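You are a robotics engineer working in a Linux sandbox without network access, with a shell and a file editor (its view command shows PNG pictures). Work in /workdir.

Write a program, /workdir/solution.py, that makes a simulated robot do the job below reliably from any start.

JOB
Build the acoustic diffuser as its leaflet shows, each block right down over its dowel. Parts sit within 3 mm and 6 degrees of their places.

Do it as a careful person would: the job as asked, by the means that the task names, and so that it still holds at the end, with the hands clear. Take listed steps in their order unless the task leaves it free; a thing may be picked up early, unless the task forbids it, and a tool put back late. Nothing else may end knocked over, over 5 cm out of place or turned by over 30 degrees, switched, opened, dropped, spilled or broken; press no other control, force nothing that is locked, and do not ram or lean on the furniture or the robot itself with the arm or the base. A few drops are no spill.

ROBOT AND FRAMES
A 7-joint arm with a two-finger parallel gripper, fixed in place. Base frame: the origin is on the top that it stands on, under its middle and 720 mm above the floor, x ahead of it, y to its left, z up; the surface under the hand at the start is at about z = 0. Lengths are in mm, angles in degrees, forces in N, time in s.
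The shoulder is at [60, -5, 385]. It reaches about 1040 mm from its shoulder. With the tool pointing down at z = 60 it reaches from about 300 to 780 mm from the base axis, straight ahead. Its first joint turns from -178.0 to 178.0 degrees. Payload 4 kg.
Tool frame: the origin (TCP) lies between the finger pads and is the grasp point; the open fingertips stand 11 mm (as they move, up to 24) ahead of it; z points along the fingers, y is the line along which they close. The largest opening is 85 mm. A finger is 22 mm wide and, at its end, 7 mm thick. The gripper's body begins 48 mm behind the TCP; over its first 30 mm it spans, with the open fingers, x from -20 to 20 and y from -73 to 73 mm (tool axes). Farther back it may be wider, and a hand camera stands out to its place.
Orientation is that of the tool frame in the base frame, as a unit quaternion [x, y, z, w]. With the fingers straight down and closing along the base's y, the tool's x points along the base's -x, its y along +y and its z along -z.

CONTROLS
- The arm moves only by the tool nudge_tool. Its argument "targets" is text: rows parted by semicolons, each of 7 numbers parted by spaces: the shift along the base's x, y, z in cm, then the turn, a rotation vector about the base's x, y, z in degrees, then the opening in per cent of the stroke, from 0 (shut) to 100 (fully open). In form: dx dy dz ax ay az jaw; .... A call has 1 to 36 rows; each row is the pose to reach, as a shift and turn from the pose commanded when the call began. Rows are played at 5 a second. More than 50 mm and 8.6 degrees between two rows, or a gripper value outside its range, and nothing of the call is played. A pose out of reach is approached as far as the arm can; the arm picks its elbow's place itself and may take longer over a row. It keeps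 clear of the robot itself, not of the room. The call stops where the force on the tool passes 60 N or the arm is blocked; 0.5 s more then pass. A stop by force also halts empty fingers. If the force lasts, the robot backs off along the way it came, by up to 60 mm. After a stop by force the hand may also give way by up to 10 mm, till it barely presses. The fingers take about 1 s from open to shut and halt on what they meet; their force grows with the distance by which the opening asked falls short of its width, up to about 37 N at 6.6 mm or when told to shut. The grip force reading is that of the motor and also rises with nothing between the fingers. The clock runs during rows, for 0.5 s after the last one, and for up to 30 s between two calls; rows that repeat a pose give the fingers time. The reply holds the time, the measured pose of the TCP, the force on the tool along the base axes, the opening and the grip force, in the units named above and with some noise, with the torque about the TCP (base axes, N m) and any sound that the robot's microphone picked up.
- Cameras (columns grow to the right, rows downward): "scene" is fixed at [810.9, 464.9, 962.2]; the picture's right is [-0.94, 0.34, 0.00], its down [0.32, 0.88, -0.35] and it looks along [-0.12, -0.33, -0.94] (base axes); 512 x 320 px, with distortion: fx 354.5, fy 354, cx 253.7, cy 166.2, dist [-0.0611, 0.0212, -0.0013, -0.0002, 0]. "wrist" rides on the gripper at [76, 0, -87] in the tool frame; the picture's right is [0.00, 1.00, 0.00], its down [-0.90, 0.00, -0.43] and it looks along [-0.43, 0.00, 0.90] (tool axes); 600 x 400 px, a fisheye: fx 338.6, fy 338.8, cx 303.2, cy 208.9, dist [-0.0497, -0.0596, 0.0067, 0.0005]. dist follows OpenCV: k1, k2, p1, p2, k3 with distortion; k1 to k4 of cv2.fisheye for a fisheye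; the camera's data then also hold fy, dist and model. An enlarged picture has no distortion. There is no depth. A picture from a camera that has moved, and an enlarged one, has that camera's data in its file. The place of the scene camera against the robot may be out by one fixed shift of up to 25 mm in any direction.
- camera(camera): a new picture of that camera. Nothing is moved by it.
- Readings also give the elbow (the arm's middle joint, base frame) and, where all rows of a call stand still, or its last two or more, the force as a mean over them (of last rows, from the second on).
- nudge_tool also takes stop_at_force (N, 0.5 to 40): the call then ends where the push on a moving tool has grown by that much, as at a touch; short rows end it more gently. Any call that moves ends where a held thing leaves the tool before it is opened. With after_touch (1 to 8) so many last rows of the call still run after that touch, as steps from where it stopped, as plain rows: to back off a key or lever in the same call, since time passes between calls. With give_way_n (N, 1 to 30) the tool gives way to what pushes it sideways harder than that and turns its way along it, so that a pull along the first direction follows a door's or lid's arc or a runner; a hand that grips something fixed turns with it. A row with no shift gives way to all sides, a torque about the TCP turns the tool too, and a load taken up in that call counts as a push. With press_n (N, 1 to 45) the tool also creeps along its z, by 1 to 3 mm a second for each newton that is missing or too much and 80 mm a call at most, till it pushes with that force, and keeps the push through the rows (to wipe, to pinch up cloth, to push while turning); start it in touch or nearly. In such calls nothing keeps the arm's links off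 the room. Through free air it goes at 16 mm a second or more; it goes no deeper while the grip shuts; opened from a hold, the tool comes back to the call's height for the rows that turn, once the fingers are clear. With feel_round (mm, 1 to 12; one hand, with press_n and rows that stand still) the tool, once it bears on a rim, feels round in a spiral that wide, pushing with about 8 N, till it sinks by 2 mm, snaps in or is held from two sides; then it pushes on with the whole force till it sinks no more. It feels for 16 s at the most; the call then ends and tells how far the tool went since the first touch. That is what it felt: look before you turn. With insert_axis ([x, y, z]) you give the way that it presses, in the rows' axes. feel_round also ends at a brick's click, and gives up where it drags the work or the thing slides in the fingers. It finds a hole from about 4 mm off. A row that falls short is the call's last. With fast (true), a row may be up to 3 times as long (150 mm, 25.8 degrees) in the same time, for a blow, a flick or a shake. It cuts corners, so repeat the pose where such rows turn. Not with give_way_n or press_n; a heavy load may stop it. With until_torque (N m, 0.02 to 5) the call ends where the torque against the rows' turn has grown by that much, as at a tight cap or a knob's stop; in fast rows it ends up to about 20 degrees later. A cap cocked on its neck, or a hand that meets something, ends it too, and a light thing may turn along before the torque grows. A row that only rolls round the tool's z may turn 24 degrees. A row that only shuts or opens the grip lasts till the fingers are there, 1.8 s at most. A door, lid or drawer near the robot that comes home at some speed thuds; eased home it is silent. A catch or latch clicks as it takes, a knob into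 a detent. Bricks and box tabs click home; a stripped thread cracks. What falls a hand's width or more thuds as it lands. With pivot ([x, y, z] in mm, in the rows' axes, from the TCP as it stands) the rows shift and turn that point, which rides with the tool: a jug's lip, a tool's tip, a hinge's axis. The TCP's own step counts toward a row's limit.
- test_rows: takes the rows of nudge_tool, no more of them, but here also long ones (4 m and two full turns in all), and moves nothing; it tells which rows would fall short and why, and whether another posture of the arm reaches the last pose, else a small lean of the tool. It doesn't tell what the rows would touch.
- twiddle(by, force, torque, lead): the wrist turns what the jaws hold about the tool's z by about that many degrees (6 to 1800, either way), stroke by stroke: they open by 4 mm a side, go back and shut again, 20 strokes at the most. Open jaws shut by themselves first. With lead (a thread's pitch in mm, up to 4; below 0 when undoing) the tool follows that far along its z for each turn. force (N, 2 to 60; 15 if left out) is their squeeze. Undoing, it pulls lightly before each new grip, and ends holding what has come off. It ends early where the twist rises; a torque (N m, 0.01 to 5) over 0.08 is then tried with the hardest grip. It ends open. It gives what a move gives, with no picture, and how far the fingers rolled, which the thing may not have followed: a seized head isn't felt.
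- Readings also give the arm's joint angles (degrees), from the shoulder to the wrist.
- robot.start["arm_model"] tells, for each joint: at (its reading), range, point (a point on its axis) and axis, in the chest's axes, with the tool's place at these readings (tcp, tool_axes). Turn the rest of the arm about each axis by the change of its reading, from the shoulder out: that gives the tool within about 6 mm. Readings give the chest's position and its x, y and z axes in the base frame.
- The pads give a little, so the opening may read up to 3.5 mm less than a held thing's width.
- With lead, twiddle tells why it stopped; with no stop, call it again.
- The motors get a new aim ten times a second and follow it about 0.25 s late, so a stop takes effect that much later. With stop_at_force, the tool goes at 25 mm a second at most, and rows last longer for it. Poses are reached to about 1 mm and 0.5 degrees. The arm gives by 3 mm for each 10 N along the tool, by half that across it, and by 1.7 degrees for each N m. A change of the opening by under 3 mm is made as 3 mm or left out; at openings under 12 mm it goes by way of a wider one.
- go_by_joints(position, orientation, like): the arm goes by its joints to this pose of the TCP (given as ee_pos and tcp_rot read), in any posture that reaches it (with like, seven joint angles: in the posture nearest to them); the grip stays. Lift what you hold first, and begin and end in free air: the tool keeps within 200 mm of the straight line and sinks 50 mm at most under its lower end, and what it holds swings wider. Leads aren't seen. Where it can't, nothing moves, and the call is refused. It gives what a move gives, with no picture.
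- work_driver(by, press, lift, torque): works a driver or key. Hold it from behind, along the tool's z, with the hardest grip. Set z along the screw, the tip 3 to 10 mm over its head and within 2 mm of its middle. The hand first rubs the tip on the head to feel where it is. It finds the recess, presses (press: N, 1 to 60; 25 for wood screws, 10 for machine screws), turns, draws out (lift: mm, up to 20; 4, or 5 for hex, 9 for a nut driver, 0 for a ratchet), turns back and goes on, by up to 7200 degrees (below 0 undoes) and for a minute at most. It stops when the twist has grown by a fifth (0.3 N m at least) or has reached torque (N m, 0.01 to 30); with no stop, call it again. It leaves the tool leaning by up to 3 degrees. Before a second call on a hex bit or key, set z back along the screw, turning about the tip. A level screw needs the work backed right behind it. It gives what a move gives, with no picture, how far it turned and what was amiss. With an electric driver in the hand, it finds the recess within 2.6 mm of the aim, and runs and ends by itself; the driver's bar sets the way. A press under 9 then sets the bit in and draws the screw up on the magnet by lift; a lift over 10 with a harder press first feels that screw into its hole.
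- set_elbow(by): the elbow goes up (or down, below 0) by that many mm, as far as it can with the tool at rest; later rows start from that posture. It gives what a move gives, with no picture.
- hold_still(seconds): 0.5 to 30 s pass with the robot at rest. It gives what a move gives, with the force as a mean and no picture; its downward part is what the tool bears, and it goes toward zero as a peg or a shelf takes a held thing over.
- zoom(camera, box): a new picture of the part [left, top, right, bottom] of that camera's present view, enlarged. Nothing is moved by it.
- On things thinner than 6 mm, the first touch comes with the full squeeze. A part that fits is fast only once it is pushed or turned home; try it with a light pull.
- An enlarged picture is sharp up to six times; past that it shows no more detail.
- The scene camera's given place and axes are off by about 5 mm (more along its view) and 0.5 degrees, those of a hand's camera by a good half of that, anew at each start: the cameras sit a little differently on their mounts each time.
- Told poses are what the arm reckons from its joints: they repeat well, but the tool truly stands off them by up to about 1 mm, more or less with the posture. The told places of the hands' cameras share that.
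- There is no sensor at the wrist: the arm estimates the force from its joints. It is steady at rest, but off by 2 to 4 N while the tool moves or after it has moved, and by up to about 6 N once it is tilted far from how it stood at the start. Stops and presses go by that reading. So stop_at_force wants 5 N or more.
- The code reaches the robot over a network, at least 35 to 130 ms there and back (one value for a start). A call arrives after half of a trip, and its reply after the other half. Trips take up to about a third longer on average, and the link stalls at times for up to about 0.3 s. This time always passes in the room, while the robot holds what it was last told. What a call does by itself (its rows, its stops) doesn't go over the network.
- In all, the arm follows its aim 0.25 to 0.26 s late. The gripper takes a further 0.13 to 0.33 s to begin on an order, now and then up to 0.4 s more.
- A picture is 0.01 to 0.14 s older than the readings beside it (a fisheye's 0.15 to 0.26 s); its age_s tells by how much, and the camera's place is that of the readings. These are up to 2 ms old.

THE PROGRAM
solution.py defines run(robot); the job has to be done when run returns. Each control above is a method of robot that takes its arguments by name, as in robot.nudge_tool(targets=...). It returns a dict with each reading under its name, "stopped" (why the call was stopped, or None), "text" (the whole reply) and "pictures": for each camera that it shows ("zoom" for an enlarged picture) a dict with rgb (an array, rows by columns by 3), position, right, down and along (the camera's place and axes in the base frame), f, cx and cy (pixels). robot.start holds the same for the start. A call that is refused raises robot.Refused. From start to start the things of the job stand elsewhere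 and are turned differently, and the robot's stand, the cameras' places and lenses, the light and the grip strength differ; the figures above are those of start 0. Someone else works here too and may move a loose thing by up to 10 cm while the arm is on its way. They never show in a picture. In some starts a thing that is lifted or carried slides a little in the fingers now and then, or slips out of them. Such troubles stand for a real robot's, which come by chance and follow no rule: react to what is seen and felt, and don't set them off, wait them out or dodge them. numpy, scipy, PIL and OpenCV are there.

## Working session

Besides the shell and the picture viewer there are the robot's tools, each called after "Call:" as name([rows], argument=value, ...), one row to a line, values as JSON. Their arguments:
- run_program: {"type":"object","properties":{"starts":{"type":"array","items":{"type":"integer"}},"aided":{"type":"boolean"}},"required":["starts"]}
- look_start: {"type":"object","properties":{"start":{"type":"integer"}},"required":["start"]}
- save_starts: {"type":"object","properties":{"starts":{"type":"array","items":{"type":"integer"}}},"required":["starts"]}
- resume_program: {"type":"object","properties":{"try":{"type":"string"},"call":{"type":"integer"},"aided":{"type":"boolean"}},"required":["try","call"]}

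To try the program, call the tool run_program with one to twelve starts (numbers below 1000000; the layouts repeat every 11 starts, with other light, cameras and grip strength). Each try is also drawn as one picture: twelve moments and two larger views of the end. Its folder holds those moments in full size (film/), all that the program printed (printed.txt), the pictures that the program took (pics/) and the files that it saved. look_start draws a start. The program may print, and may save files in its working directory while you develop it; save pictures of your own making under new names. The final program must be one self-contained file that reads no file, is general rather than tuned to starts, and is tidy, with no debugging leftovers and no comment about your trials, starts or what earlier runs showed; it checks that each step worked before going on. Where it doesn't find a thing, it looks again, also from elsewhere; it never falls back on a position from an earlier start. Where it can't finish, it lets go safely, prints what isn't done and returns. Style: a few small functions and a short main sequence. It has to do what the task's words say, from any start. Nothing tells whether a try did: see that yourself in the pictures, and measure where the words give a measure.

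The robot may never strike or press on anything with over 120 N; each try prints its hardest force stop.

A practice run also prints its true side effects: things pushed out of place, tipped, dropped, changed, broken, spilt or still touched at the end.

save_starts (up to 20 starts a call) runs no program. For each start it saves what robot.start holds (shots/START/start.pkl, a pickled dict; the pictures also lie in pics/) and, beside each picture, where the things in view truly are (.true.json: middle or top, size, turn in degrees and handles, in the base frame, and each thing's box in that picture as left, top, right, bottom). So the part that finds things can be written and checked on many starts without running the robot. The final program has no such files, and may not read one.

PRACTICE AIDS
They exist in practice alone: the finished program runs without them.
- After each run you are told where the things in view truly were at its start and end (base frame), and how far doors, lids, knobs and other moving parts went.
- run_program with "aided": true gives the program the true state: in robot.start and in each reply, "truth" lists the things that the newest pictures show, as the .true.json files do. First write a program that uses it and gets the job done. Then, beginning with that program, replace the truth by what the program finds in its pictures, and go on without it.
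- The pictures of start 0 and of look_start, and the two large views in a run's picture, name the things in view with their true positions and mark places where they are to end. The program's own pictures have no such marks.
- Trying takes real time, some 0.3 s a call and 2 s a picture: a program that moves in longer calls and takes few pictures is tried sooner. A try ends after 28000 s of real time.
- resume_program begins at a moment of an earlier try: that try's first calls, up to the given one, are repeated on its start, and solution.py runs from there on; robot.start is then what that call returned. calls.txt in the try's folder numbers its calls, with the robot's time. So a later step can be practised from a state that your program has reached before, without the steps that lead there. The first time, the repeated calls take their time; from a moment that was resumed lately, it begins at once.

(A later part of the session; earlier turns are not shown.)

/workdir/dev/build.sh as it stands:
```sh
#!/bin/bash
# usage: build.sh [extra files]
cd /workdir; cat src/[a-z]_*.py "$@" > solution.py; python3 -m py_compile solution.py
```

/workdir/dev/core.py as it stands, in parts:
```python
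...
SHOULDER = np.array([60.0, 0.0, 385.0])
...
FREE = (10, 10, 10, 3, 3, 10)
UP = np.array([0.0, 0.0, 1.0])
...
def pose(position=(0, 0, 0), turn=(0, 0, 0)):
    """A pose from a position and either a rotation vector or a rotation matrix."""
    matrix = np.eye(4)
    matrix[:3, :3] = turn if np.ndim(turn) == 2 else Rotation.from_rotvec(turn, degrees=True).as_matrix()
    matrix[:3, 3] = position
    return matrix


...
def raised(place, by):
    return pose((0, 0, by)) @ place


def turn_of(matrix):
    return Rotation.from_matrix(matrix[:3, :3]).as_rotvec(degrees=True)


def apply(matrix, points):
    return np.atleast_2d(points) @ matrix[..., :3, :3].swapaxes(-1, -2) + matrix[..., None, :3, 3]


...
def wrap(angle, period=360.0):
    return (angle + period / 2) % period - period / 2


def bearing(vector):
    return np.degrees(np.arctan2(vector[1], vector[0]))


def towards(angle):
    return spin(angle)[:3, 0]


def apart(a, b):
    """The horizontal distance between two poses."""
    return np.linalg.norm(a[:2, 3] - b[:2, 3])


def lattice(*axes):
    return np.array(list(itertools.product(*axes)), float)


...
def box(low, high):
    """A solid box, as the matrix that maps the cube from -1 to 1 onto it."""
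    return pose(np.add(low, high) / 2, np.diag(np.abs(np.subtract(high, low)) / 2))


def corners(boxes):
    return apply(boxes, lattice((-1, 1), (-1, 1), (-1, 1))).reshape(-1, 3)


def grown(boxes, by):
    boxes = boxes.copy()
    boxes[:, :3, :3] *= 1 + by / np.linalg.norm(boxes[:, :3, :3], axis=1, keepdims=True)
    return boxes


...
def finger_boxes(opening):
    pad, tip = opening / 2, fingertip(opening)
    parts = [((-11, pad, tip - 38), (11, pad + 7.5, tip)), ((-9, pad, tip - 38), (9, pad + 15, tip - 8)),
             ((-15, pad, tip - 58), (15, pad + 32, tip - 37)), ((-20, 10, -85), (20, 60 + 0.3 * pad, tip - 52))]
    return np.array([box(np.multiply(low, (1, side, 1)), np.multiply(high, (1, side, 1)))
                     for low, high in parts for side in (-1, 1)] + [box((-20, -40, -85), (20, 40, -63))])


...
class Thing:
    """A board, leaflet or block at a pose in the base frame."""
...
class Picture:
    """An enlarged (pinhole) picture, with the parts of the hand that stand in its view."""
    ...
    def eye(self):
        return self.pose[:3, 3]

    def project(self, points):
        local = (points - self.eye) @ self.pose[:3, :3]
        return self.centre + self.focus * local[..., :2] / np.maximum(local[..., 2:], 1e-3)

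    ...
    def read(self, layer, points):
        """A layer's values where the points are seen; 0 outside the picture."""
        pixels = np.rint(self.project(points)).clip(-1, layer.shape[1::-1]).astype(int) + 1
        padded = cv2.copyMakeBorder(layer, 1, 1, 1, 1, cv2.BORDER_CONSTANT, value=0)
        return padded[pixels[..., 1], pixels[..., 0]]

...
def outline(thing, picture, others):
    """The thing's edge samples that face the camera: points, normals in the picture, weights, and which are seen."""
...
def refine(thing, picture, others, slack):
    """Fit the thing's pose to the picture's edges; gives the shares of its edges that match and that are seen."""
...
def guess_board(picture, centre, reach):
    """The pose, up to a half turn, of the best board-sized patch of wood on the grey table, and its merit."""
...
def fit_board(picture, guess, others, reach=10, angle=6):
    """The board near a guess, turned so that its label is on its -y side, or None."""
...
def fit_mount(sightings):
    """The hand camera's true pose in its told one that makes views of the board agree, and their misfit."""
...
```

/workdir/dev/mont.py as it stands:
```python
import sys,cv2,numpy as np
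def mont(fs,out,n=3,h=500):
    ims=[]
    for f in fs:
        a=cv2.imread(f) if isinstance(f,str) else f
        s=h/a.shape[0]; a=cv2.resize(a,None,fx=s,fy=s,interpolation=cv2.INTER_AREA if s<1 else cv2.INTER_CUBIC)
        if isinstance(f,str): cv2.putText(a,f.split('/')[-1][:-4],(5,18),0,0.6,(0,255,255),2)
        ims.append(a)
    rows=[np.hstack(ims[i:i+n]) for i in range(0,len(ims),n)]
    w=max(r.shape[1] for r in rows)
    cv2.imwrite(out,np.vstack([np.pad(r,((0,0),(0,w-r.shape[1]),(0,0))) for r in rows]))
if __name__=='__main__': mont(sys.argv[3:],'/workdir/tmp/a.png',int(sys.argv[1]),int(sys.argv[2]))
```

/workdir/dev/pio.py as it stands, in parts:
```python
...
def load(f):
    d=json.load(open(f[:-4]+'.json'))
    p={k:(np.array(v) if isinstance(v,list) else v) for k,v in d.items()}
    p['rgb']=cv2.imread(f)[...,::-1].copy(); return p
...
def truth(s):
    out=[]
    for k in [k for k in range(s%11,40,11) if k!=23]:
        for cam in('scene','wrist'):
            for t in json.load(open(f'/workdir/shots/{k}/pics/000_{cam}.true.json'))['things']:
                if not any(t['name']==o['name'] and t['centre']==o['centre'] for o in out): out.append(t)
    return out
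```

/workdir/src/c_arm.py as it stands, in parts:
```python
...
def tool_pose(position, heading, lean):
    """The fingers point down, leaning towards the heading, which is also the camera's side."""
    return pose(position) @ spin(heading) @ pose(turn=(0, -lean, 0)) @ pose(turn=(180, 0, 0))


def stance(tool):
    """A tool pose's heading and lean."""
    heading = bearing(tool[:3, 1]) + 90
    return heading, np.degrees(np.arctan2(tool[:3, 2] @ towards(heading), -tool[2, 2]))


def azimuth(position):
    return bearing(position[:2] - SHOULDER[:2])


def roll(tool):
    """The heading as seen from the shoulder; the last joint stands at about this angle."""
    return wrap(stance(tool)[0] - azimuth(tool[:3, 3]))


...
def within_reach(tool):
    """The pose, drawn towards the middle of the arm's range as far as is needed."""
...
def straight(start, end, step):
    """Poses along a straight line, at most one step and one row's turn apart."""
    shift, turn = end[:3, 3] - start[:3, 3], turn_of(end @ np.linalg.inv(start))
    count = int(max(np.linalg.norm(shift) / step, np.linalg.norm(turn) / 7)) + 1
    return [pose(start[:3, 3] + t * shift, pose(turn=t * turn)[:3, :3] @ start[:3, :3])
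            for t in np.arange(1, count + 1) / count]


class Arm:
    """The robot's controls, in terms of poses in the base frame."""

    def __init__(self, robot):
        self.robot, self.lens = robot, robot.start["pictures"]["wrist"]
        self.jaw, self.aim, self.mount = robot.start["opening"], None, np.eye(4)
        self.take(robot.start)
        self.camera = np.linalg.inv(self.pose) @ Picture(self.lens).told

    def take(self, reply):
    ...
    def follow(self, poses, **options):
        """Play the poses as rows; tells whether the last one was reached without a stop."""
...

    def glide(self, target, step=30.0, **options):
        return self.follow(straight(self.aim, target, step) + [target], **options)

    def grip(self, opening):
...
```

```bash
cd /workdir; python3 - <<'E'
s=open('src/c_arm.py').read()
s=s.replace('''class Arm:
''','''def swing(start, end, last_joint):
    """Poses on an arc round the base, along which the last joint unwinds and the arm stays within reach."""
    a, b = (np.array([azimuth(tool[:3, 3]), roll(tool), stance(tool)[1],
                      np.linalg.norm(tool[:2, 3] - SHOULDER[:2]), tool[2, 3]]) for tool in (start, end))
    a[1] = last_joint + wrap(a[1] - last_joint)
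    around, rolled, leant, out, up = b - a
    count = int(max(np.hypot(around + rolled, leant) / 7, np.linalg.norm([14 * around, out, up]) / 35)) + 1
    return [within_reach(tool_pose(SHOULDER * (1, 1, 0) + out * towards(around) + up * UP, around + rolled, leant))
            for around, rolled, leant, out, up in np.linspace(a, b, count + 1)[1:]]


class Arm:
''')
s=s.replace('''    def glide(self, target, step=30.0, **options):
        return self.follow(straight(self.aim, target, step) + [target], **options)
''','''    def glide(self, *targets, step=40.0, **options):
        """Go through the targets on straight lines and come to rest."""
        legs = [straight(start, end, step) for start, end in zip([self.aim, *targets], targets)]
        return self.follow([*itertools.chain(*legs), targets[-1]], **options)
''')
s=s.replace("np.linalg.norm(turn) / 7)) + 1\n    return [pose(start","np.linalg.norm(turn) / 8)) + 1\n    return [pose(start")
open('src/c_arm.py','w').write(s)
E
cat > dev/survey1.py <<'E'

import sys, pickle
def run(robot):
    sys.stdout=open('log.txt','w')
    arm=Arm(robot)
    scene=Picture(robot.zoom(camera='scene',box=[0,0,512,320])['pictures']['zoom'])
    merit,g=guess_board(scene,(500,0),800)
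    print('board',merit,g[:3,3],bearing(g[:,0]))
    c=g[:3,3]; side=np.sign(arm.last_joint)
    rec=[]
    def look(name,pts):
        p=arm.look(pts); rec.append(dict(name=name,tool=arm.pose.copy(),opening=arm.opening))
    def go(t):
        ok=arm.glide(*swing(arm.aim,t,arm.last_joint))
        print(ok,np.round(t[:3,3]),np.round(arm.pose[:3,3]),round(roll(t)),arm.last_joint,arm.stopped)
    arm.glide(raised(arm.aim,max(0,330-arm.aim[2,3])))
    bp=corners(g@box((-125,-125,0),(125,125,30))[None])
    wide=lambda: apply(arm.pose@arm.camera,lattice((-9,9),(-9,9),[1]))
    for r in (100*side,0,-100*side):
        go(within_reach(tool_pose(c+330*UP,azimuth(c)+r,30)))
        look('wide',wide()); look('board',bp)
    for d,r in ((-90*side,-45*side),(180,0),(90*side,45*side)):
        p=c+230*towards(azimuth(c)+d)
        go(within_reach(tool_pose(p+330*UP,azimuth(p)+r,20)))
        look('wide',wide())
    t=within_reach(tool_pose(c+330*UP-20*towards(azimuth(c)),azimuth(c),25))
    go(t); arm.glide(raised(t,-160)); look('near',bp)
    arm.glide(t)
    pickle.dump(rec,open('rec.pkl','wb'))
    sys.stdout.flush()
E
dev/build.sh dev/survey1.py; cat src/[a-z]_*.py > dev/core.py
```

```text
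(no output)
```

Call:
run_program(starts=[0,1,2,3,4,5,6,7,8,9,10], aided=true)

```text
start 0: the program ran to its end; ended at 29 s after 21 calls; force stops 0; side effects: none; picture: runs/010_start0/film.png
truly, at the start (base frame, mm): diffuser board middle [737.0, 255.0, 17.0], turned 134.0 degrees; short diffuser block middle [821.0, 116.0, 15.0], turned 118.0 degrees; short diffuser block middle [535.0, 276.0, 15.0], turned -139.0 degrees; short diffuser block middle [846.0, 48.0, 15.0], turned 115.0 degrees; low diffuser block middle [637.0, 366.0, 28.0], turned 48.0 degrees; low diffuser block middle [704.0, 109.0, 28.0], turned 151.0 degrees; low diffuser block middle [468.0, 324.0, 28.0], turned 148.0 degrees; medium diffuser block middle [491.0, 190.0, 40.0], turned -54.0 degrees; medium diffuser block middle [782.0, -31.0, 40.0], turned -92.0 degrees; medium diffuser block middle [373.0, 168.0, 40.0], turned 22.0 degrees; tall diffuser block middle [615.0, 52.0, 53.0], turned 159.0 degrees; tall diffuser block middle [355.0, 248.0, 53.0], turned -175.0 degrees; tall diffuser block middle [704.0, -57.0, 53.0], turned 148.0 degrees; diffuser leaflet middle [495.0, -79.0, 133.0], turned 128.0 degrees; white jumper plug middle [445.0, 403.0, 7.0], turned 135.0 degrees; white jumper lead middle [351.0, 334.0, 3.0]
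truly, at the end (base frame, mm): diffuser board middle [737.0, 255.0, 17.0], turned 134.0 degrees; short diffuser block middle [821.0, 116.0, 15.0], turned 118.0 degrees; short diffuser block middle [535.0, 276.0, 15.0], turned -139.0 degrees; short diffuser block middle [846.0, 48.0, 15.0], turned 115.0 degrees; low diffuser block middle [637.0, 366.0, 28.0], turned 48.0 degrees; low diffuser block middle [704.0, 109.0, 28.0], turned 151.0 degrees; low diffuser block middle [468.0, 324.0, 28.0], turned 148.0 degrees; medium diffuser block middle [491.0, 190.0, 40.0], turned -54.0 degrees; medium diffuser block middle [782.0, -31.0, 40.0], turned -92.0 degrees; medium diffuser block middle [373.0, 168.0, 40.0], turned 22.0 degrees; tall diffuser block middle [615.0, 52.0, 53.0], turned 159.0 degrees; tall diffuser block middle [355.0, 248.0, 53.0], turned -175.0 degrees; tall diffuser block middle [704.0, -57.0, 53.0], turned 148.0 degrees

start 1: the program ran to its end; ended at 30 s after 21 calls; force stops 0; side effects: none; picture: runs/010_start1/film.png
truly, at the start (base frame, mm): diffuser board middle [649.0, 157.0, 17.0], turned 46.0 degrees; short diffuser block middle [804.0, 203.0, 15.0], turned -31.0 degrees; short diffuser block middle [686.0, 318.0, 15.0], turned 164.0 degrees; short diffuser block middle [856.0, 74.0, 15.0], turned 173.0 degrees; low diffuser block middle [528.0, 228.0, 28.0], turned 175.0 degrees; low diffuser block middle [750.0, 38.0, 28.0], turned -47.0 degrees; low diffuser block middle [457.0, 318.0, 28.0], turned 99.0 degrees; medium diffuser block middle [508.0, 89.0, 40.0], turned 127.0 degrees; medium diffuser block middle [793.0, -60.0, 40.0], turned -95.0 degrees; medium diffuser block middle [397.0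, 272.0, 40.0], turned 11.0 degrees; tall diffuser block middle [685.0, -21.0, 53.0], turned 168.0 degrees; tall diffuser block middle [343.0, 104.0, 53.0], turned -87.0 degrees; tall diffuser block middle [712.0, -127.0, 53.0], turned 120.0 degrees; diffuser leaflet middle [485.0, -122.0, 133.0], turned 136.0 degrees
truly, at the end (base frame, mm): diffuser board middle [649.0, 157.0, 17.0], turned 46.0 degrees; short diffuser block middle [804.0, 203.0, 15.0], turned -31.0 degrees; short diffuser block middle [686.0, 318.0, 15.0], turned 164.0 degrees; short diffuser block middle [856.0, 74.0, 15.0], turned 173.0 degrees; low diffuser block middle [528.0, 228.0, 28.0], turned 175.0 degrees; low diffuser block middle [750.0, 38.0, 28.0], turned -47.0 degrees; low diffuser block middle [457.0, 318.0, 28.0], turned 99.0 degrees; medium diffuser block middle [508.0, 89.0, 40.0], turned 127.0 degrees; medium diffuser block middle [793.0, -60.0, 40.0], turned -95.0 degrees; medium diffuser block middle [397.0, 272.0, 40.0], turned 11.0 degrees; tall diffuser block middle [685.0, -21.0, 53.0], turned 168.0 degrees; tall diffuser block middle [343.0, 104.0, 53.0], turned -87.0 degrees; tall diffuser block middle [712.0, -127.0, 53.0], turned 120.0 degrees; diffuser leaflet middle [485.0, -122.0, 133.0], turned 136.0 degrees

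start 2: the program ran to its end; ended at 30 s after 21 calls; force stops 0; side effects: none; picture: runs/010_start2/film.png
truly, at the start (base frame, mm): diffuser board middle [734.0, 226.0, 17.0], turned 49.0 degrees; short diffuser block middle [686.0, 25.0, 15.0], turned -34.0 degrees; short diffuser block middle [645.0, 353.0, 15.0], turned -18.0 degrees; short diffuser block middle [877.0, -5.0, 15.0], turned 146.0 degrees; low diffuser block middle [593.0, 443.0, 28.0], turned -91.0 degrees; low diffuser block middle [723.0, -30.0, 28.0], turned 126.0 degrees; low diffuser block middle [501.0, 363.0, 28.0], turned -134.0 degrees; medium diffuser block middle [552.0, 286.0, 40.0], turned 101.0 degrees; medium diffuser block middle [809.0, -36.0, 40.0], turned 132.0 degrees; medium diffuser block middle [464.0, 217.0, 40.0], turned 178.0 degrees; tall diffuser block middle [621.0, 77.0, 53.0], turned 128.0 degrees; tall diffuser block middle [369.0, 263.0, 53.0], turned -53.0 degrees; tall diffuser block middle [768.0, -113.0, 53.0], turned -126.0 degrees; white jumper lead middle [351.0, 334.0, 3.0]; diffuser leaflet middle [477.0, -63.0, 133.0], turned 130.0 degrees; white jumper plug middle [445.0, 403.0, 7.0], turned 135.0 degrees
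truly, at the end (base frame, mm): diffuser board middle [734.0, 226.0, 17.0], turned 49.0 degrees; short diffuser block middle [686.0, 25.0, 15.0], turned -34.0 degrees; short diffuser block middle [645.0, 353.0, 15.0], turned -18.0 degrees; short diffuser block middle [877.0, -5.0, 15.0], turned 146.0 degrees; low diffuser block middle [593.0, 443.0, 28.0], turned -91.0 degrees; low diffuser block middle [723.0, -30.0, 28.0], turned 126.0 degrees; low diffuser block middle [501.0, 363.0, 28.0], turned -134.0 degrees; medium diffuser block middle [552.0, 286.0, 40.0], turned 101.0 degrees; medium diffuser block middle [809.0, -36.0, 40.0], turned 132.0 degrees; medium diffuser block middle [464.0, 217.0, 40.0], turned 178.0 degrees; tall diffuser block middle [621.0, 77.0, 53.0], turned 128.0 degrees; tall diffuser block middle [369.0, 263.0, 53.0], turned -53.0 degrees; tall diffuser block middle [768.0, -113.0, 53.0], turned -126.0 degrees; diffuser leaflet middle [477.0, -63.0, 133.0], turned 130.0 degrees

start 3: the program ran to its end; ended at 30 s after 21 calls; force stops 0; side effects: none; picture: runs/010_start3/film.png
truly, at the start (base frame, mm): diffuser board middle [637.0, 147.0, 17.0], turned 134.0 degrees; short diffuser block middle [764.0, 202.0, 15.0], turned 156.0 degrees; short diffuser block middle [733.0, 293.0, 15.0], turned -34.0 degrees; short diffuser block middle [841.0, 121.0, 15.0], turned 163.0 degrees; low diffuser block middle [747.0, 429.0, 28.0], turned 126.0 degrees; low diffuser block middle [734.0, 30.0, 28.0], turned 89.0 degrees; low diffuser block middle [455.0, 204.0, 28.0], turned 158.0 degrees; medium diffuser block middle [542.0, 284.0, 40.0], turned 137.0 degrees; medium diffuser block middle [786.0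, -25.0, 40.0], turned 142.0 degrees; medium diffuser block middle [506.0, 239.0, 40.0], turned 138.0 degrees; tall diffuser block middle [673.0, -18.0, 53.0], turned 166.0 degrees; tall diffuser block middle [389.0, 275.0, 53.0], turned 116.0 degrees; tall diffuser block middle [725.0, -87.0, 53.0], turned 124.0 degrees; diffuser leaflet middle [466.0, -40.0, 133.0], turned 137.0 degrees
truly, at the end (base frame, mm): diffuser board middle [637.0, 147.0, 17.0], turned 134.0 degrees; short diffuser block middle [764.0, 202.0, 15.0], turned 156.0 degrees; short diffuser block middle [733.0, 293.0, 15.0], turned -34.0 degrees; short diffuser block middle [841.0, 121.0, 15.0], turned 163.0 degrees; low diffuser block middle [747.0, 429.0, 28.0], turned 126.0 degrees; low diffuser block middle [734.0, 30.0, 28.0], turned 89.0 degrees; low diffuser block middle [455.0, 204.0, 28.0], turned 158.0 degrees; medium diffuser block middle [542.0, 284.0, 40.0], turned 137.0 degrees; medium diffuser block middle [786.0, -25.0, 40.0], turned 142.0 degrees; medium diffuser block middle [506.0, 239.0, 40.0], turned 138.0 degrees; tall diffuser block middle [673.0, -18.0, 53.0], turned 166.0 degrees; tall diffuser block middle [389.0, 275.0, 53.0], turned 116.0 degrees; tall diffuser block middle [725.0, -87.0, 53.0], turned 124.0 degrees; diffuser leaflet middle [466.0, -40.0, 133.0], turned 137.0 degrees; white jumper plug middle [445.0, 403.0, 7.0], turned 135.0 degrees

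start 4: the program ran to its end; ended at 33 s after 21 calls; force stops 0; side effects: none; picture: runs/010_start4/film.png
truly, at the start (base frame, mm): diffuser board middle [602.0, 112.0, 17.0], turned 57.0 degrees; short diffuser block middle [804.0, 110.0, 15.0], turned 124.0 degrees; short diffuser block middle [694.0, 279.0, 15.0], turned -55.0 degrees; short diffuser block middle [855.0, -5.0, 15.0], turned 117.0 degrees; low diffuser block middle [670.0, 354.0, 28.0], turned 153.0 degrees; low diffuser block middle [746.0, 31.0, 28.0], turned 120.0 degrees; low diffuser block middle [511.0, 373.0, 28.0], turned 155.0 degrees; medium diffuser block middle [554.0, 272.0, 40.0], turned 147.0 degrees; medium diffuser block middle [773.0, -63.0, 40.0], turned -101.0 degrees; medium diffuser block middle [468.0, 175.0, 40.0], turned 148.0 degrees; tall diffuser block middle [648.0, -61.0, 53.0], turned 133.0 degrees; tall diffuser block middle [382.0, 257.0, 53.0], turned -83.0 degrees; tall diffuser block middle [700.0, -33.0, 53.0], turned 136.0 degrees; diffuser leaflet middle [432.0, -70.0, 133.0], turned 135.0 degrees
truly, at the end (base frame, mm): diffuser board middle [602.0, 112.0, 17.0], turned 57.0 degrees; short diffuser block middle [804.0, 110.0, 15.0], turned 124.0 degrees; short diffuser block middle [694.0, 279.0, 15.0], turned -55.0 degrees; short diffuser block middle [855.0, -5.0, 15.0], turned 117.0 degrees; low diffuser block middle [670.0, 354.0, 28.0], turned 153.0 degrees; low diffuser block middle [746.0, 31.0, 28.0], turned 120.0 degrees; low diffuser block middle [511.0, 373.0, 28.0], turned 155.0 degrees; medium diffuser block middle [554.0, 272.0, 40.0], turned 147.0 degrees; medium diffuser block middle [773.0, -63.0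, 40.0], turned -101.0 degrees; medium diffuser block middle [468.0, 175.0, 40.0], turned 148.0 degrees; tall diffuser block middle [648.0, -61.0, 53.0], turned 133.0 degrees; tall diffuser block middle [382.0, 257.0, 53.0], turned -83.0 degrees; tall diffuser block middle [700.0, -33.0, 53.0], turned 136.0 degrees; diffuser leaflet middle [432.0, -70.0, 133.0], turned 135.0 degrees

start 5: the program ran to its end; ended at 31 s after 21 calls; force stops 0; side effects: none; picture: runs/010_start5/film.png
truly, at the start (base frame, mm): diffuser board middle [669.0, -359.0, 17.0], turned -89.0 degrees; short diffuser block middle [595.0, -502.0, 15.0], turned 101.0 degrees; short diffuser block middle [631.0, -130.0, 15.0], turned 166.0 degrees; short diffuser block middle [676.0, -518.0, 15.0], turned 92.0 degrees; low diffuser block middle [491.0, -225.0, 28.0], turned 97.0 degrees; low diffuser block middle [429.0, -426.0, 28.0], turned 110.0 degrees; low diffuser block middle [569.0, -83.0, 28.0], turned 92.0 degrees; medium diffuser block middle [591.0, -211.0, 40.0], turned 114.0 degrees; medium diffuser block middle [553.0, -573.0, 40.0], turned 4.0 degrees; medium diffuser block middle [461.0, -328.0, 40.0], turned 28.0 degrees; tall diffuser block middle [478.0, -497.0, 53.0], turned 102.0 degrees; tall diffuser block middle [466.0, -75.0, 53.0], turned -108.0 degrees; tall diffuser block middle [437.0, -603.0, 53.0], turned 129.0 degrees; diffuser leaflet middle [269.0, -397.0, 133.0], turned 87.0 degrees
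truly, at the end (base frame, mm): diffuser board middle [669.0, -359.0, 17.0], turned -89.0 degrees; short diffuser block middle [595.0, -502.0, 15.0], turned 101.0 degrees; short diffuser block middle [631.0, -130.0, 15.0], turned 166.0 degrees; short diffuser block middle [676.0, -518.0, 15.0], turned 92.0 degrees; low diffuser block middle [491.0, -225.0, 28.0], turned 97.0 degrees; low diffuser block middle [429.0, -426.0, 28.0], turned 110.0 degrees; low diffuser block middle [569.0, -83.0, 28.0], turned 92.0 degrees; medium diffuser block middle [591.0, -211.0, 40.0], turned 114.0 degrees; medium diffuser block middle [553.0, -573.0, 40.0], turned 4.0 degrees; medium diffuser block middle [461.0, -328.0, 40.0], turned 28.0 degrees; tall diffuser block middle [478.0, -497.0, 53.0], turned 102.0 degrees; tall diffuser block middle [466.0, -75.0, 53.0], turned -108.0 degrees; tall diffuser block middle [437.0, -603.0, 53.0], turned 129.0 degrees; diffuser leaflet middle [269.0, -397.0, 133.0], turned 87.0 degrees

start 6: the program ran to its end; ended at 31 s after 21 calls; force stops 0; side effects: none; picture: runs/010_start6/film.png
truly, at the start (base frame, mm): diffuser board middle [636.0, 178.0, 17.0], turned 50.0 degrees; short diffuser block middle [532.0, 362.0, 15.0], turned -163.0 degrees; short diffuser block middle [406.0, 315.0, 15.0], turned -112.0 degrees; short diffuser block middle [616.0, 376.0, 15.0], turned -142.0 degrees; low diffuser block middle [355.0, 75.0, 28.0], turned -112.0 degrees; low diffuser block middle [679.0, 333.0, 28.0], turned -126.0 degrees; low diffuser block middle [418.0, 26.0, 28.0], turned -168.0 degrees; medium diffuser block middle [421.0, 227.0, 40.0], turned -129.0 degrees; medium diffuser block middle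 [774.0, 378.0, 40.0], turned 70.0 degrees; medium diffuser block middle [531.0, 50.0, 40.0], turned 148.0 degrees; tall diffuser block middle [740.0, 286.0, 53.0], turned -129.0 degrees; tall diffuser block middle [484.0, -35.0, 53.0], turned 48.0 degrees; tall diffuser block middle [775.0, 239.0, 53.0], turned -140.0 degrees; voice chain chart middle [328.0, -441.0, 133.0], turned -135.0 degrees; red jumper lead middle [315.0, -131.0, 3.0]; white jumper lead middle [373.0, -73.0, 3.0]
truly, at the end (base frame, mm): diffuser board middle [636.0, 178.0, 17.0], turned 50.0 degrees; short diffuser block middle [532.0, 362.0, 15.0], turned -163.0 degrees; short diffuser block middle [406.0, 315.0, 15.0], turned -112.0 degrees; short diffuser block middle [616.0, 376.0, 15.0], turned -142.0 degrees; low diffuser block middle [355.0, 75.0, 28.0], turned -112.0 degrees; low diffuser block middle [679.0, 333.0, 28.0], turned -126.0 degrees; low diffuser block middle [418.0, 26.0, 28.0], turned -168.0 degrees; medium diffuser block middle [421.0, 227.0, 40.0], turned -129.0 degrees; medium diffuser block middle [774.0, 378.0, 40.0], turned 70.0 degrees; medium diffuser block middle [531.0, 50.0, 40.0], turned 148.0 degrees; tall diffuser block middle [740.0, 286.0, 53.0], turned -129.0 degrees; tall diffuser block middle [484.0, -35.0, 53.0], turned 48.0 degrees; tall diffuser block middle [775.0, 239.0, 53.0], turned -140.0 degrees; diffuser leaflet middle [775.0, 24.0, 133.0], turned -137.0 degrees

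start 7: the program ran to its end; ended at 32 s after 21 calls; force stops 0; side effects: none; picture: runs/010_start7/film.png
truly, at the start (base frame, mm): diffuser board middle [612.0, 119.0, 17.0], turned 151.0 degrees; short diffuser block middle [797.0, 230.0, 15.0], turned 150.0 degrees; short diffuser block middle [596.0, 354.0, 15.0], turned -38.0 degrees; short diffuser block middle [801.0, -24.0, 15.0], turned -10.0 degrees; low diffuser block middle [514.0, 344.0, 28.0], turned -129.0 degrees; low diffuser block middle [759.0, 29.0, 28.0], turned 65.0 degrees; low diffuser block middle [453.0, 310.0, 28.0], turned 128.0 degrees; medium diffuser block middle [677.0, 277.0, 40.0], turned 159.0 degrees; medium diffuser block middle [736.0, -113.0, 40.0], turned 98.0 degrees; medium diffuser block middle [479.0, 212.0, 40.0], turned -70.0 degrees; tall diffuser block middle [649.0, -77.0, 53.0], turned 126.0 degrees; tall diffuser block middle [414.0, 254.0, 53.0], turned -10.0 degrees; tall diffuser block middle [702.0, -15.0, 53.0], turned -175.0 degrees; diffuser leaflet middle [424.0, -54.0, 133.0], turned 135.0 degrees
truly, at the end (base frame, mm): diffuser board middle [612.0, 119.0, 17.0], turned 151.0 degrees; short diffuser block middle [797.0, 230.0, 15.0], turned 150.0 degrees; short diffuser block middle [596.0, 354.0, 15.0], turned -38.0 degrees; short diffuser block middle [801.0, -24.0, 15.0], turned -10.0 degrees; low diffuser block middle [514.0, 344.0, 28.0], turned -129.0 degrees; low diffuser block middle [759.0, 29.0, 28.0], turned 65.0 degrees; low diffuser block middle [453.0, 310.0, 28.0], turned 128.0 degrees; medium diffuser block middle [677.0, 277.0, 40.0], turned 159.0 degrees; medium diffuser block middle [736.0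, -113.0, 40.0], turned 98.0 degrees; medium diffuser block middle [479.0, 212.0, 40.0], turned -70.0 degrees; tall diffuser block middle [649.0, -77.0, 53.0], turned 126.0 degrees; tall diffuser block middle [414.0, 254.0, 53.0], turned -10.0 degrees; tall diffuser block middle [702.0, -15.0, 53.0], turned -175.0 degrees; diffuser leaflet middle [424.0, -54.0, 133.0], turned 135.0 degrees

start 8: the program ran to its end; ended at 31 s after 21 calls; force stops 0; side effects: none; picture: runs/010_start8/film.png
truly, at the start (base frame, mm): diffuser board middle [679.0, 166.0, 17.0], turned 45.0 degrees; short diffuser block middle [847.0, 81.0, 15.0], turned 144.0 degrees; short diffuser block middle [703.0, 334.0, 15.0], turned -167.0 degrees; short diffuser block middle [833.0, -28.0, 15.0], turned 100.0 degrees; low diffuser block middle [605.0, 418.0, 28.0], turned 70.0 degrees; low diffuser block middle [729.0, 19.0, 28.0], turned -121.0 degrees; low diffuser block middle [537.0, 376.0, 28.0], turned 156.0 degrees; medium diffuser block middle [479.0, 112.0, 40.0], turned 158.0 degrees; medium diffuser block middle [749.0, -59.0, 40.0], turned 123.0 degrees; medium diffuser block middle [519.0, 258.0, 40.0], turned 120.0 degrees; tall diffuser block middle [639.0, -43.0, 53.0], turned 155.0 degrees; tall diffuser block middle [366.0, 198.0, 53.0], turned 162.0 degrees; tall diffuser block middle [721.0, -121.0, 53.0], turned 136.0 degrees; diffuser leaflet middle [423.0, -59.0, 133.0], turned 136.0 degrees
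truly, at the end (base frame, mm): diffuser board middle [679.0, 166.0, 17.0], turned 45.0 degrees; short diffuser block middle [847.0, 81.0, 15.0], turned 144.0 degrees; short diffuser block middle [703.0, 334.0, 15.0], turned -167.0 degrees; short diffuser block middle [833.0, -28.0, 15.0], turned 100.0 degrees; low diffuser block middle [605.0, 418.0, 28.0], turned 70.0 degrees; low diffuser block middle [729.0, 19.0, 28.0], turned -121.0 degrees; low diffuser block middle [537.0, 376.0, 28.0], turned 156.0 degrees; medium diffuser block middle [479.0, 112.0, 40.0], turned 158.0 degrees; medium diffuser block middle [749.0, -59.0, 40.0], turned 123.0 degrees; medium diffuser block middle [519.0, 258.0, 40.0], turned 120.0 degrees; tall diffuser block middle [639.0, -43.0, 53.0], turned 155.0 degrees; tall diffuser block middle [366.0, 198.0, 53.0], turned 162.0 degrees; tall diffuser block middle [721.0, -121.0, 53.0], turned 136.0 degrees; diffuser leaflet middle [423.0, -59.0, 133.0], turned 136.0 degrees; white jumper plug middle [445.0, 403.0, 7.0], turned 135.0 degrees

start 9: the program ran to its end; ended at 30 s after 21 calls; force stops 0; side effects: none; picture: runs/010_start9/film.png
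truly, at the start (base frame, mm): diffuser board middle [705.0, 221.0, 17.0], turned 59.0 degrees; short diffuser block middle [690.0, 21.0, 15.0], turned 142.0 degrees; short diffuser block middle [532.0, 316.0, 15.0], turned 145.0 degrees; short diffuser block middle [844.0, 80.0, 15.0], turned 104.0 degrees; low diffuser block middle [489.0, 367.0, 28.0], turned 155.0 degrees; low diffuser block middle [589.0, 62.0, 28.0], turned 129.0 degrees; low diffuser block middle [436.0, 322.0, 28.0], turned -53.0 degrees; medium diffuser block middle [502.0, 221.0, 40.0], turned 113.0 degrees; medium diffuser block middle [788.0, -28.0, 40.0], turned 125.0 degrees; medium diffuser block middle [488.0, 112.0, 40.0], turned -122.0 degrees; tall diffuser block middle [720.0, -68.0, 53.0], turned 147.0 degrees; tall diffuser block middle [343.0, 154.0, 53.0], turned -24.0 degrees; tall diffuser block middle [751.0, -139.0, 53.0], turned -170.0 degrees; white jumper lead middle [351.0, 334.0, 3.0]; red jumper lead middle [293.0, 392.0, 3.0]; white jumper plug middle [445.0, 403.0, 7.0], turned 135.0 degrees
truly, at the end (base frame, mm): diffuser board middle [705.0, 221.0, 17.0], turned 59.0 degrees; short diffuser block middle [690.0, 21.0, 15.0], turned 142.0 degrees; short diffuser block middle [532.0, 316.0, 15.0], turned 145.0 degrees; short diffuser block middle [844.0, 80.0, 15.0], turned 104.0 degrees; low diffuser block middle [489.0, 367.0, 28.0], turned 155.0 degrees; low diffuser block middle [589.0, 62.0, 28.0], turned 129.0 degrees; low diffuser block middle [436.0, 322.0, 28.0], turned -53.0 degrees; medium diffuser block middle [502.0, 221.0, 40.0], turned 113.0 degrees; medium diffuser block middle [788.0, -28.0, 40.0], turned 125.0 degrees; medium diffuser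 block middle [488.0, 112.0, 40.0], turned -122.0 degrees; tall diffuser block middle [720.0, -68.0, 53.0], turned 147.0 degrees; tall diffuser block middle [751.0, -139.0, 53.0], turned -170.0 degrees; white jumper plug middle [445.0, 403.0, 7.0], turned 135.0 degrees

start 10: the program ran to its end; ended at 30 s after 21 calls; force stops 0; side effects: none; picture: runs/010_start10/film.png
truly, at the start (base frame, mm): diffuser board middle [539.0, 238.0, 17.0], turned -151.0 degrees; short diffuser block middle [609.0, 408.0, 15.0], turned -140.0 degrees; short diffuser block middle [417.0, 125.0, 15.0], turned 131.0 degrees; short diffuser block middle [583.0, 465.0, 15.0], turned -121.0 degrees; low diffuser block middle [346.0, 101.0, 28.0], turned -128.0 degrees; low diffuser block middle [702.0, 333.0, 28.0], turned -32.0 degrees; low diffuser block middle [441.0, 64.0, 28.0], turned -151.0 degrees; medium diffuser block middle [604.0, 89.0, 40.0], turned -142.0 degrees; medium diffuser block middle [750.0, 388.0, 40.0], turned -96.0 degrees; medium diffuser block middle [555.0, 21.0, 40.0], turned 154.0 degrees; tall diffuser block middle [716.0, 162.0, 53.0], turned -146.0 degrees; tall diffuser block middle [483.0, 2.0, 53.0], turned 111.0 degrees; tall diffuser block middle [779.0, 315.0, 53.0], turned -149.0 degrees; white jumper lead middle [373.0, -73.0, 3.0]; white jumper plug middle [304.0, 21.0, 7.0], turned -135.0 degrees; white jumper plug middle [279.0, -5.0, 7.0], turned -135.0 degrees
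truly, at the end (base frame, mm): diffuser board middle [539.0, 238.0, 17.0], turned -151.0 degrees; short diffuser block middle [609.0, 408.0, 15.0], turned -140.0 degrees; short diffuser block middle [417.0, 125.0, 15.0], turned 131.0 degrees; short diffuser block middle [583.0, 465.0, 15.0], turned -121.0 degrees; low diffuser block middle [346.0, 101.0, 28.0], turned -128.0 degrees; low diffuser block middle [702.0, 333.0, 28.0], turned -32.0 degrees; low diffuser block middle [441.0, 64.0, 28.0], turned -151.0 degrees; medium diffuser block middle [604.0, 89.0, 40.0], turned -142.0 degrees; medium diffuser block middle [750.0, 388.0, 40.0], turned -96.0 degrees; medium diffuser block middle [555.0, 21.0, 40.0], turned 154.0 degrees; tall diffuser block middle [716.0, 162.0, 53.0], turned -146.0 degrees; tall diffuser block middle [483.0, 2.0, 53.0], turned 111.0 degrees; tall diffuser block middle [779.0, 315.0, 53.0], turned -149.0 degrees; white jumper plug middle [304.0, 21.0, 7.0], turned -135.0 degrees; diffuser leaflet middle [808.0, 34.0, 133.0], turned -135.0 degrees; white jumper plug middle [279.0, -5.0, 7.0], turned -135.0 degrees
```

```bash
cd /workdir; ls runs/010_start0 runs/010_start0/pics | head -50; cat runs/010_start0/log.txt; cat runs/010_start6/log.txt; python3 dev/mont.py 4 420 runs/010_start0/pics/*zoom.png
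```

```text
runs/010_start0:
calls.txt
film
film.png
log.txt
pics
printed.txt
rec.pkl
solution.py

runs/010_start0/pics:
000_scene.json
000_scene.png
000_wrist.json
000_wrist.png
001_zoom.json
001_zoom.png
005_zoom.json
005_zoom.png
006_zoom.json
006_zoom.png
008_zoom.json
008_zoom.png
009_zoom.json
009_zoom.png
012_zoom.json
012_zoom.png
013_zoom.json
013_zoom.png
015_zoom.json
015_zoom.png
018_zoom.json
018_zoom.png
020_zoom.json
020_zoom.png
024_zoom.json
024_zoom.png
board 0.8659336 [748. 256.   0.] 132.0
True [664. 225. 330.] [664. 225. 330.] 100 101.4 None
True [748. 256. 330.] [748. 256. 330.] 0 2.4 None
True [664. 225. 330.] [664. 224. 330.] -100 -98.6 None
True [808.  39. 330.] [808.  38. 330.] -45 -45.1 None
True [532. 176. 330.] [533. 176. 330.] 0 5.4 None
True [652. 459. 330.] [652. 460. 330.] 45 49.9 None
True [729. 249. 330.] [729. 249. 330.] 0 4.9 None
board 0.8272029 [640. 168.   0.] 48.00000000000001
True [640. 168. 330.] [640. 168. 330.] -100 -108.9 None
True [640. 168. 330.] [640. 168. 330.] 0 -19.2 None
True [640. 168. 330.] [640. 168. 330.] 100 90.0 None
True [576. 389. 330.] [576. 389. 330.] 45 32.4 None
True [419. 104. 330.] [419. 104. 330.] 0 -4.8 None
True [704. -53. 330.] [704. -53. 331.] -45 -64.3 None
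True [621. 162. 330.] [621. 162. 330.] 0 -25.0 None
```

View /workdir/tmp/a.png

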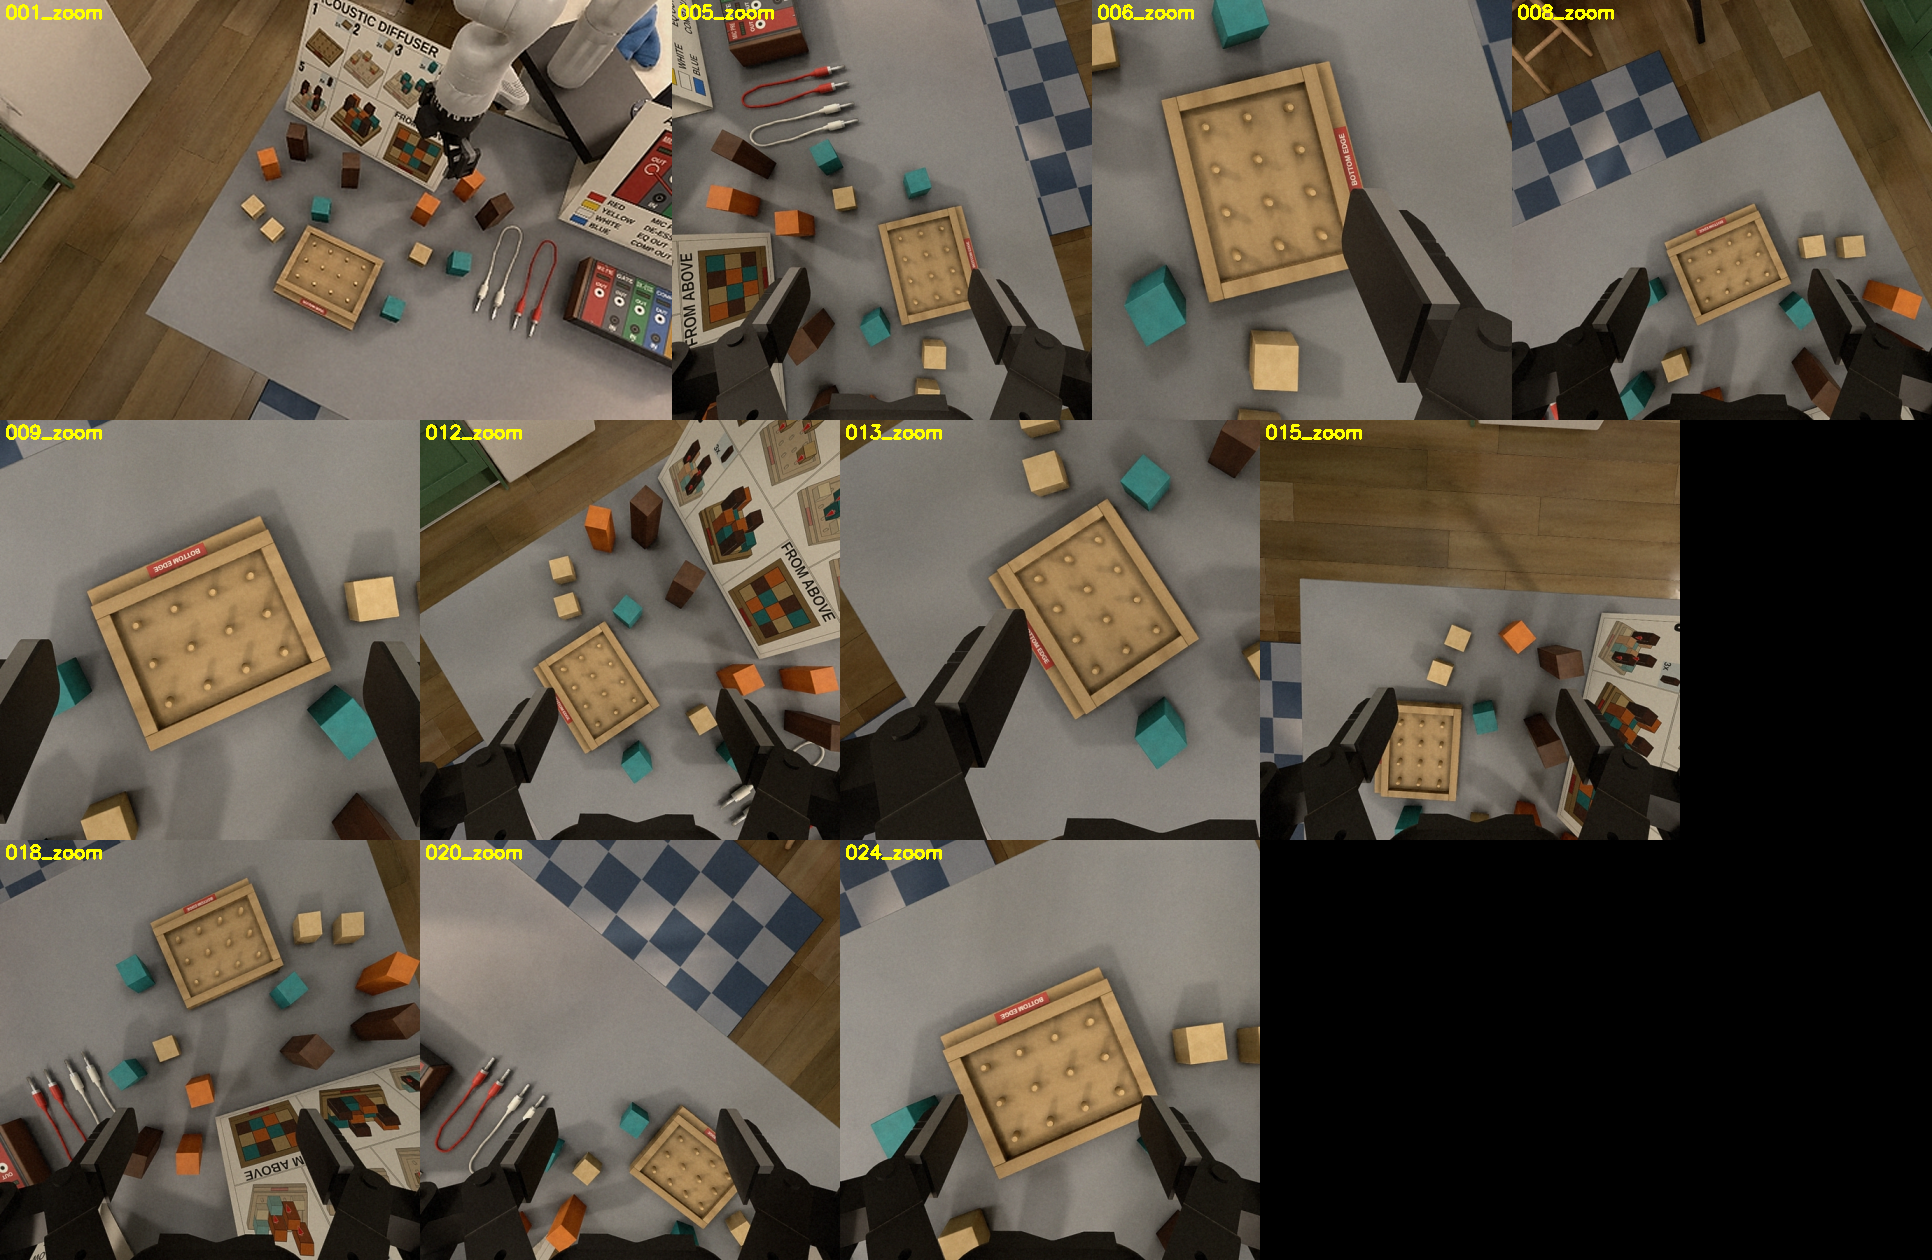

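```bash
cd /workdir; cat > dev/ev.py <<'E'
import sys; sys.path.insert(0,'/workdir/dev')
from core import *
import core, pio, pickle, glob, time
np.set_printoptions(precision=2,suppress=True,linewidth=170)
def survey_pics(run,mount=np.eye(4)):
    fs=sorted(glob.glob(f'/workdir/runs/{run}/pics/*zoom.png'))
    rec=pickle.load(open(f'/workdir/runs/{run}/rec.pkl','rb'))
    scene=Picture(pio.load(fs[0]))
    out=[]
    for f,r in zip(fs[1:],rec):
        p=Picture(pio.load(f),mount,grown(r['tool']@finger_boxes(r['opening']),-0.5)); p.name=r['name']; p.file=f; p.tool=r['tool']
        out.append(p)
    return scene,out
KIND={30:'short',55:'low',80:'medium',105:'tall'}
def true_things(s):
    out=[]
    for t in pio.truth(s):
        k='board' if 'board' in t['name'] else 'leaflet' if 'leaflet' in t['name'] else KIND[t['size'][2]] if 'block' in t['name'] else None
        if k is None: continue
        th=Thing(k,pose((*t['centre'][:2],0),(0,0,t['yaw'])))
        if not any(o.kind==k and apart(o.pose,th.pose)<4 for o in out): out.append(th)
    if s%11==10: out.append(Thing('leaflet',pose((808,34,0),(0,0,-135))))
    return out
def draw(p,things,scale=1.5,others=True):
    im=cv2.resize(np.uint8(p.rgb[...,::-1]),None,fx=scale,fy=scale,interpolation=cv2.INTER_CUBIC)
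    for t in things:
        pts=outline(t,p,[o for o in things if o is not t] if others else [])[0]
        for u in (p.project(pts)+0.5)*scale-0.5:
            cv2.circle(im,(int(u[0]*16),int(u[1]*16)),14,(0,255,0),-1,cv2.LINE_AA,4)
    return im
E
cat > tmp/t1.py <<'E'
import sys; sys.path.insert(0,'dev')
from ev import *
for s in range(11):
    scene,P=survey_pics(f'010_start{s}')
    T=true_things(s); tb=[t for t in T if t.kind=='board'][0]
    sight=[]
    t0=time.time()
    for p in P:
        if p.name=='wide': continue
        m,g=guess_board(p,tb.pose[:2,3]+20,100)
        b=fit_board(p,g,[])
        if b is None: print(s,p.name,'none',m); continue
        e=b.pose[:3,3]-tb.pose[:3,3]
        r=refine(b,p,[],FREE); r=refine(b,p,[],FREE)
        sight.append((p,b))
        if s<3: print(s,p.name,round(m,2),e,np.round(r,2),b.pose[:3,3]-tb.pose[:3,3],turn_of(np.linalg.inv(tb.pose)@b.pose))
    M,res=fit_mount(sight)
    print(s,'mount',M[:3,3],turn_of(M),'res %.2f'%res,'t %.1f'%(time.time()-t0))
    es=[]
    for p,b in sight:
        old=p.pose; p.pose=p.told@M; b.pose=p.pose@np.linalg.inv(old)@b.pose
        es.append(np.r_[b.pose[:3,3]-tb.pose[:3,3],turn_of(np.linalg.inv(tb.pose)@b.pose)])
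    print('   mean',np.mean(es,0),'sd',np.std(es,0))
E
python3 tmp/t1.py
```

```text
0 board 0.4 [ 5.08 -1.77  1.96] [1.   0.88] [ 5.11 -1.77  2.  ] [-0.15  0.3  -0.04]
0 board 0.46 [-0.97 -2.64  0.21] [0.97 1.  ] [-0.96 -2.66  0.23] [ 0.03  0.3  -0.03]
0 board 0.4 [-1.06  3.    0.68] [0.99 0.94] [-1.09  2.98  0.75] [ 0.27 -0.1   0.07]
0 near 0.4 [-1.5  -1.55  1.18] [0.97 0.94] [-1.5  -1.56  1.21] [ 0.14  0.35 -0.01]
0 mount [ 0.73 -3.17  1.21] [ 0.02 -0.37 -0.12] res 1.07 t 2.3
   mean [1.42 0.36 0.01 0.   0.08 0.14] sd [0.16 0.12 0.47 0.12 0.09 0.05]
1 board 0.47 [-1.34  2.16 -4.95] [1. 1.] [-1.36  2.19 -5.14] [ 0.24  0.17 -0.6 ]
1 board 0.49 [-1.78  0.67 -4.94] [1. 1.] [-1.78  0.67 -5.1 ] [-0.08 -0.07 -0.62]
1 board 0.47 [-0.42  0.07 -4.98] [1. 1.] [-0.42  0.09 -5.13] [ 0.39 -0.21 -0.63]
1 near 0.46 [-2.8   0.33 -4.65] [1.   0.98] [-2.79  0.33 -4.71] [-0.18  0.03 -0.58]
1 mount [ 0.38 -2.49 -4.8 ] [-0.13 -0.09 -0.09] res 0.60 t 2.6
   mean [-0.98  1.02 -0.03  0.15  0.01 -0.52] sd [0.11 0.13 0.09 0.14 0.06 0.02]
2 board 0.44 [-0.89  2.11  1.18] [1.   0.91] [-0.94  2.13  1.29] [ 0.39 -0.05  0.26]
2 board 0.46 [ 3.07 -0.08  1.45] [1. 1.] [ 3.1  -0.07  1.5 ] [-0.19 -0.23  0.27]
2 board 0.39 [ 0.12 -3.7   1.54] [0.99 0.95] [ 0.1  -3.72  1.62] [-0.13  0.2   0.32]
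2 near 0.43 [ 2.48 -0.03  2.21] [1.   0.98] [ 2.48 -0.03  2.24] [-0.12 -0.19  0.27]
2 mount [-0.24  0.89  1.71] [-0.29 -0.03 -0.03] res 0.68 t 2.6
   mean [ 0.12 -0.61  0.02  0.06  0.04  0.31] sd [0.06 0.1  0.33 0.05 0.03 0.02]
3 mount [ 2.2   0.13 -0.91] [-0.04 -0.24  0.04] res 0.95 t 2.6
   mean [-1.05  0.2  -0.    0.19 -0.06  0.41] sd [0.09 0.09 0.47 0.07 0.04 0.03]
4 mount [-1.77  1.31 -5.84] [-0.2  -0.01  0.05] res 0.71 t 2.6
   mean [ 0.72  0.14 -0.03  0.11  0.02  0.21] sd [0.15 0.11 0.41 0.07 0.06 0.03]
5 board none 0.4254525
5 board none 0.48109585
5 mount [-0.04 -0.54 -1.97] [-0.05  0.37 -0.08] res 0.38 t 2.4
   mean [ 1.55 -4.03 -0.01 -0.08  0.07 -0.89] sd [0.19 0.   0.1  0.11 0.04 0.04]
6 mount [-4.    0.97 -2.6 ] [-0.03 -0.01 -0.15] res 0.84 t 2.6
   mean [-1.71 -0.85 -0.02  0.03  0.1   0.18] sd [0.13 0.32 0.2  0.08 0.06 0.07]
7 mount [ 0.29  0.54 -3.46] [ 0.32  0.42 -0.18] res 0.88 t 2.5
   mean [ 1.17 -0.7  -0.04  0.25  0.05  0.26] sd [0.25 0.11 0.27 0.04 0.07 0.03]
8 mount [ 3.34 -2.05 -1.06] [0.14 0.04 0.06] res 0.66 t 2.6
   mean [ 0.1  -0.66 -0.02 -0.    0.07  0.01] sd [0.19 0.2  0.38 0.07 0.05 0.05]
9 mount [0.53 1.46 4.82] [-0.07 -0.17  0.18] res 1.02 t 1.9
   mean [-1.09  0.53  0.01  0.18  0.11 -0.11] sd [0.1  0.23 0.27 0.1  0.07 0.01]
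10 mount [ 2.2  -3.71 -2.71] [ 0.05 -0.13  0.13] res 0.82 t 1.7
   mean [-1.19 -0.38 -0.02  0.11 -0.14  0.19] sd [0.41 0.34 0.19 0.15 0.11 0.03]
```

```bash
cd /workdir; cat > tmp/t2.py <<'E'
import sys; sys.path.insert(0,'dev')
from ev import *
from mont import mont
s=5
scene,P=survey_pics(f'010_start{s}')
T=true_things(s); tb=[t for t in T if t.kind=='board'][0]
ims=[]
for p in P:
    if p.name=='wide': continue
    m,g=guess_board(p,tb.pose[:2,3]+20,260)
    b=fit_board(p,g,[])
    print(m,g[:3,3],bearing(g[:,0]),b and b.pose[:3,3])
    ims.append(draw(p,[b or tb],1))
mont(ims,'tmp/a.png',4,450)
E
python3 tmp/t2.py
```

```text
0.8107761 [ 665. -363.    0.] 88.0 [ 664.99 -362.93   -0.79]
0.8646975 [ 673. -359.    0.] 92.0 [ 672.24 -360.6    -1.95]
0.8534579 [ 669. -355.    0.] 88.0 [ 668.91 -354.03   -2.1 ]
0.79338574 [ 673. -363.    0.] 92.0 [ 671.04 -361.35   -1.76]
```

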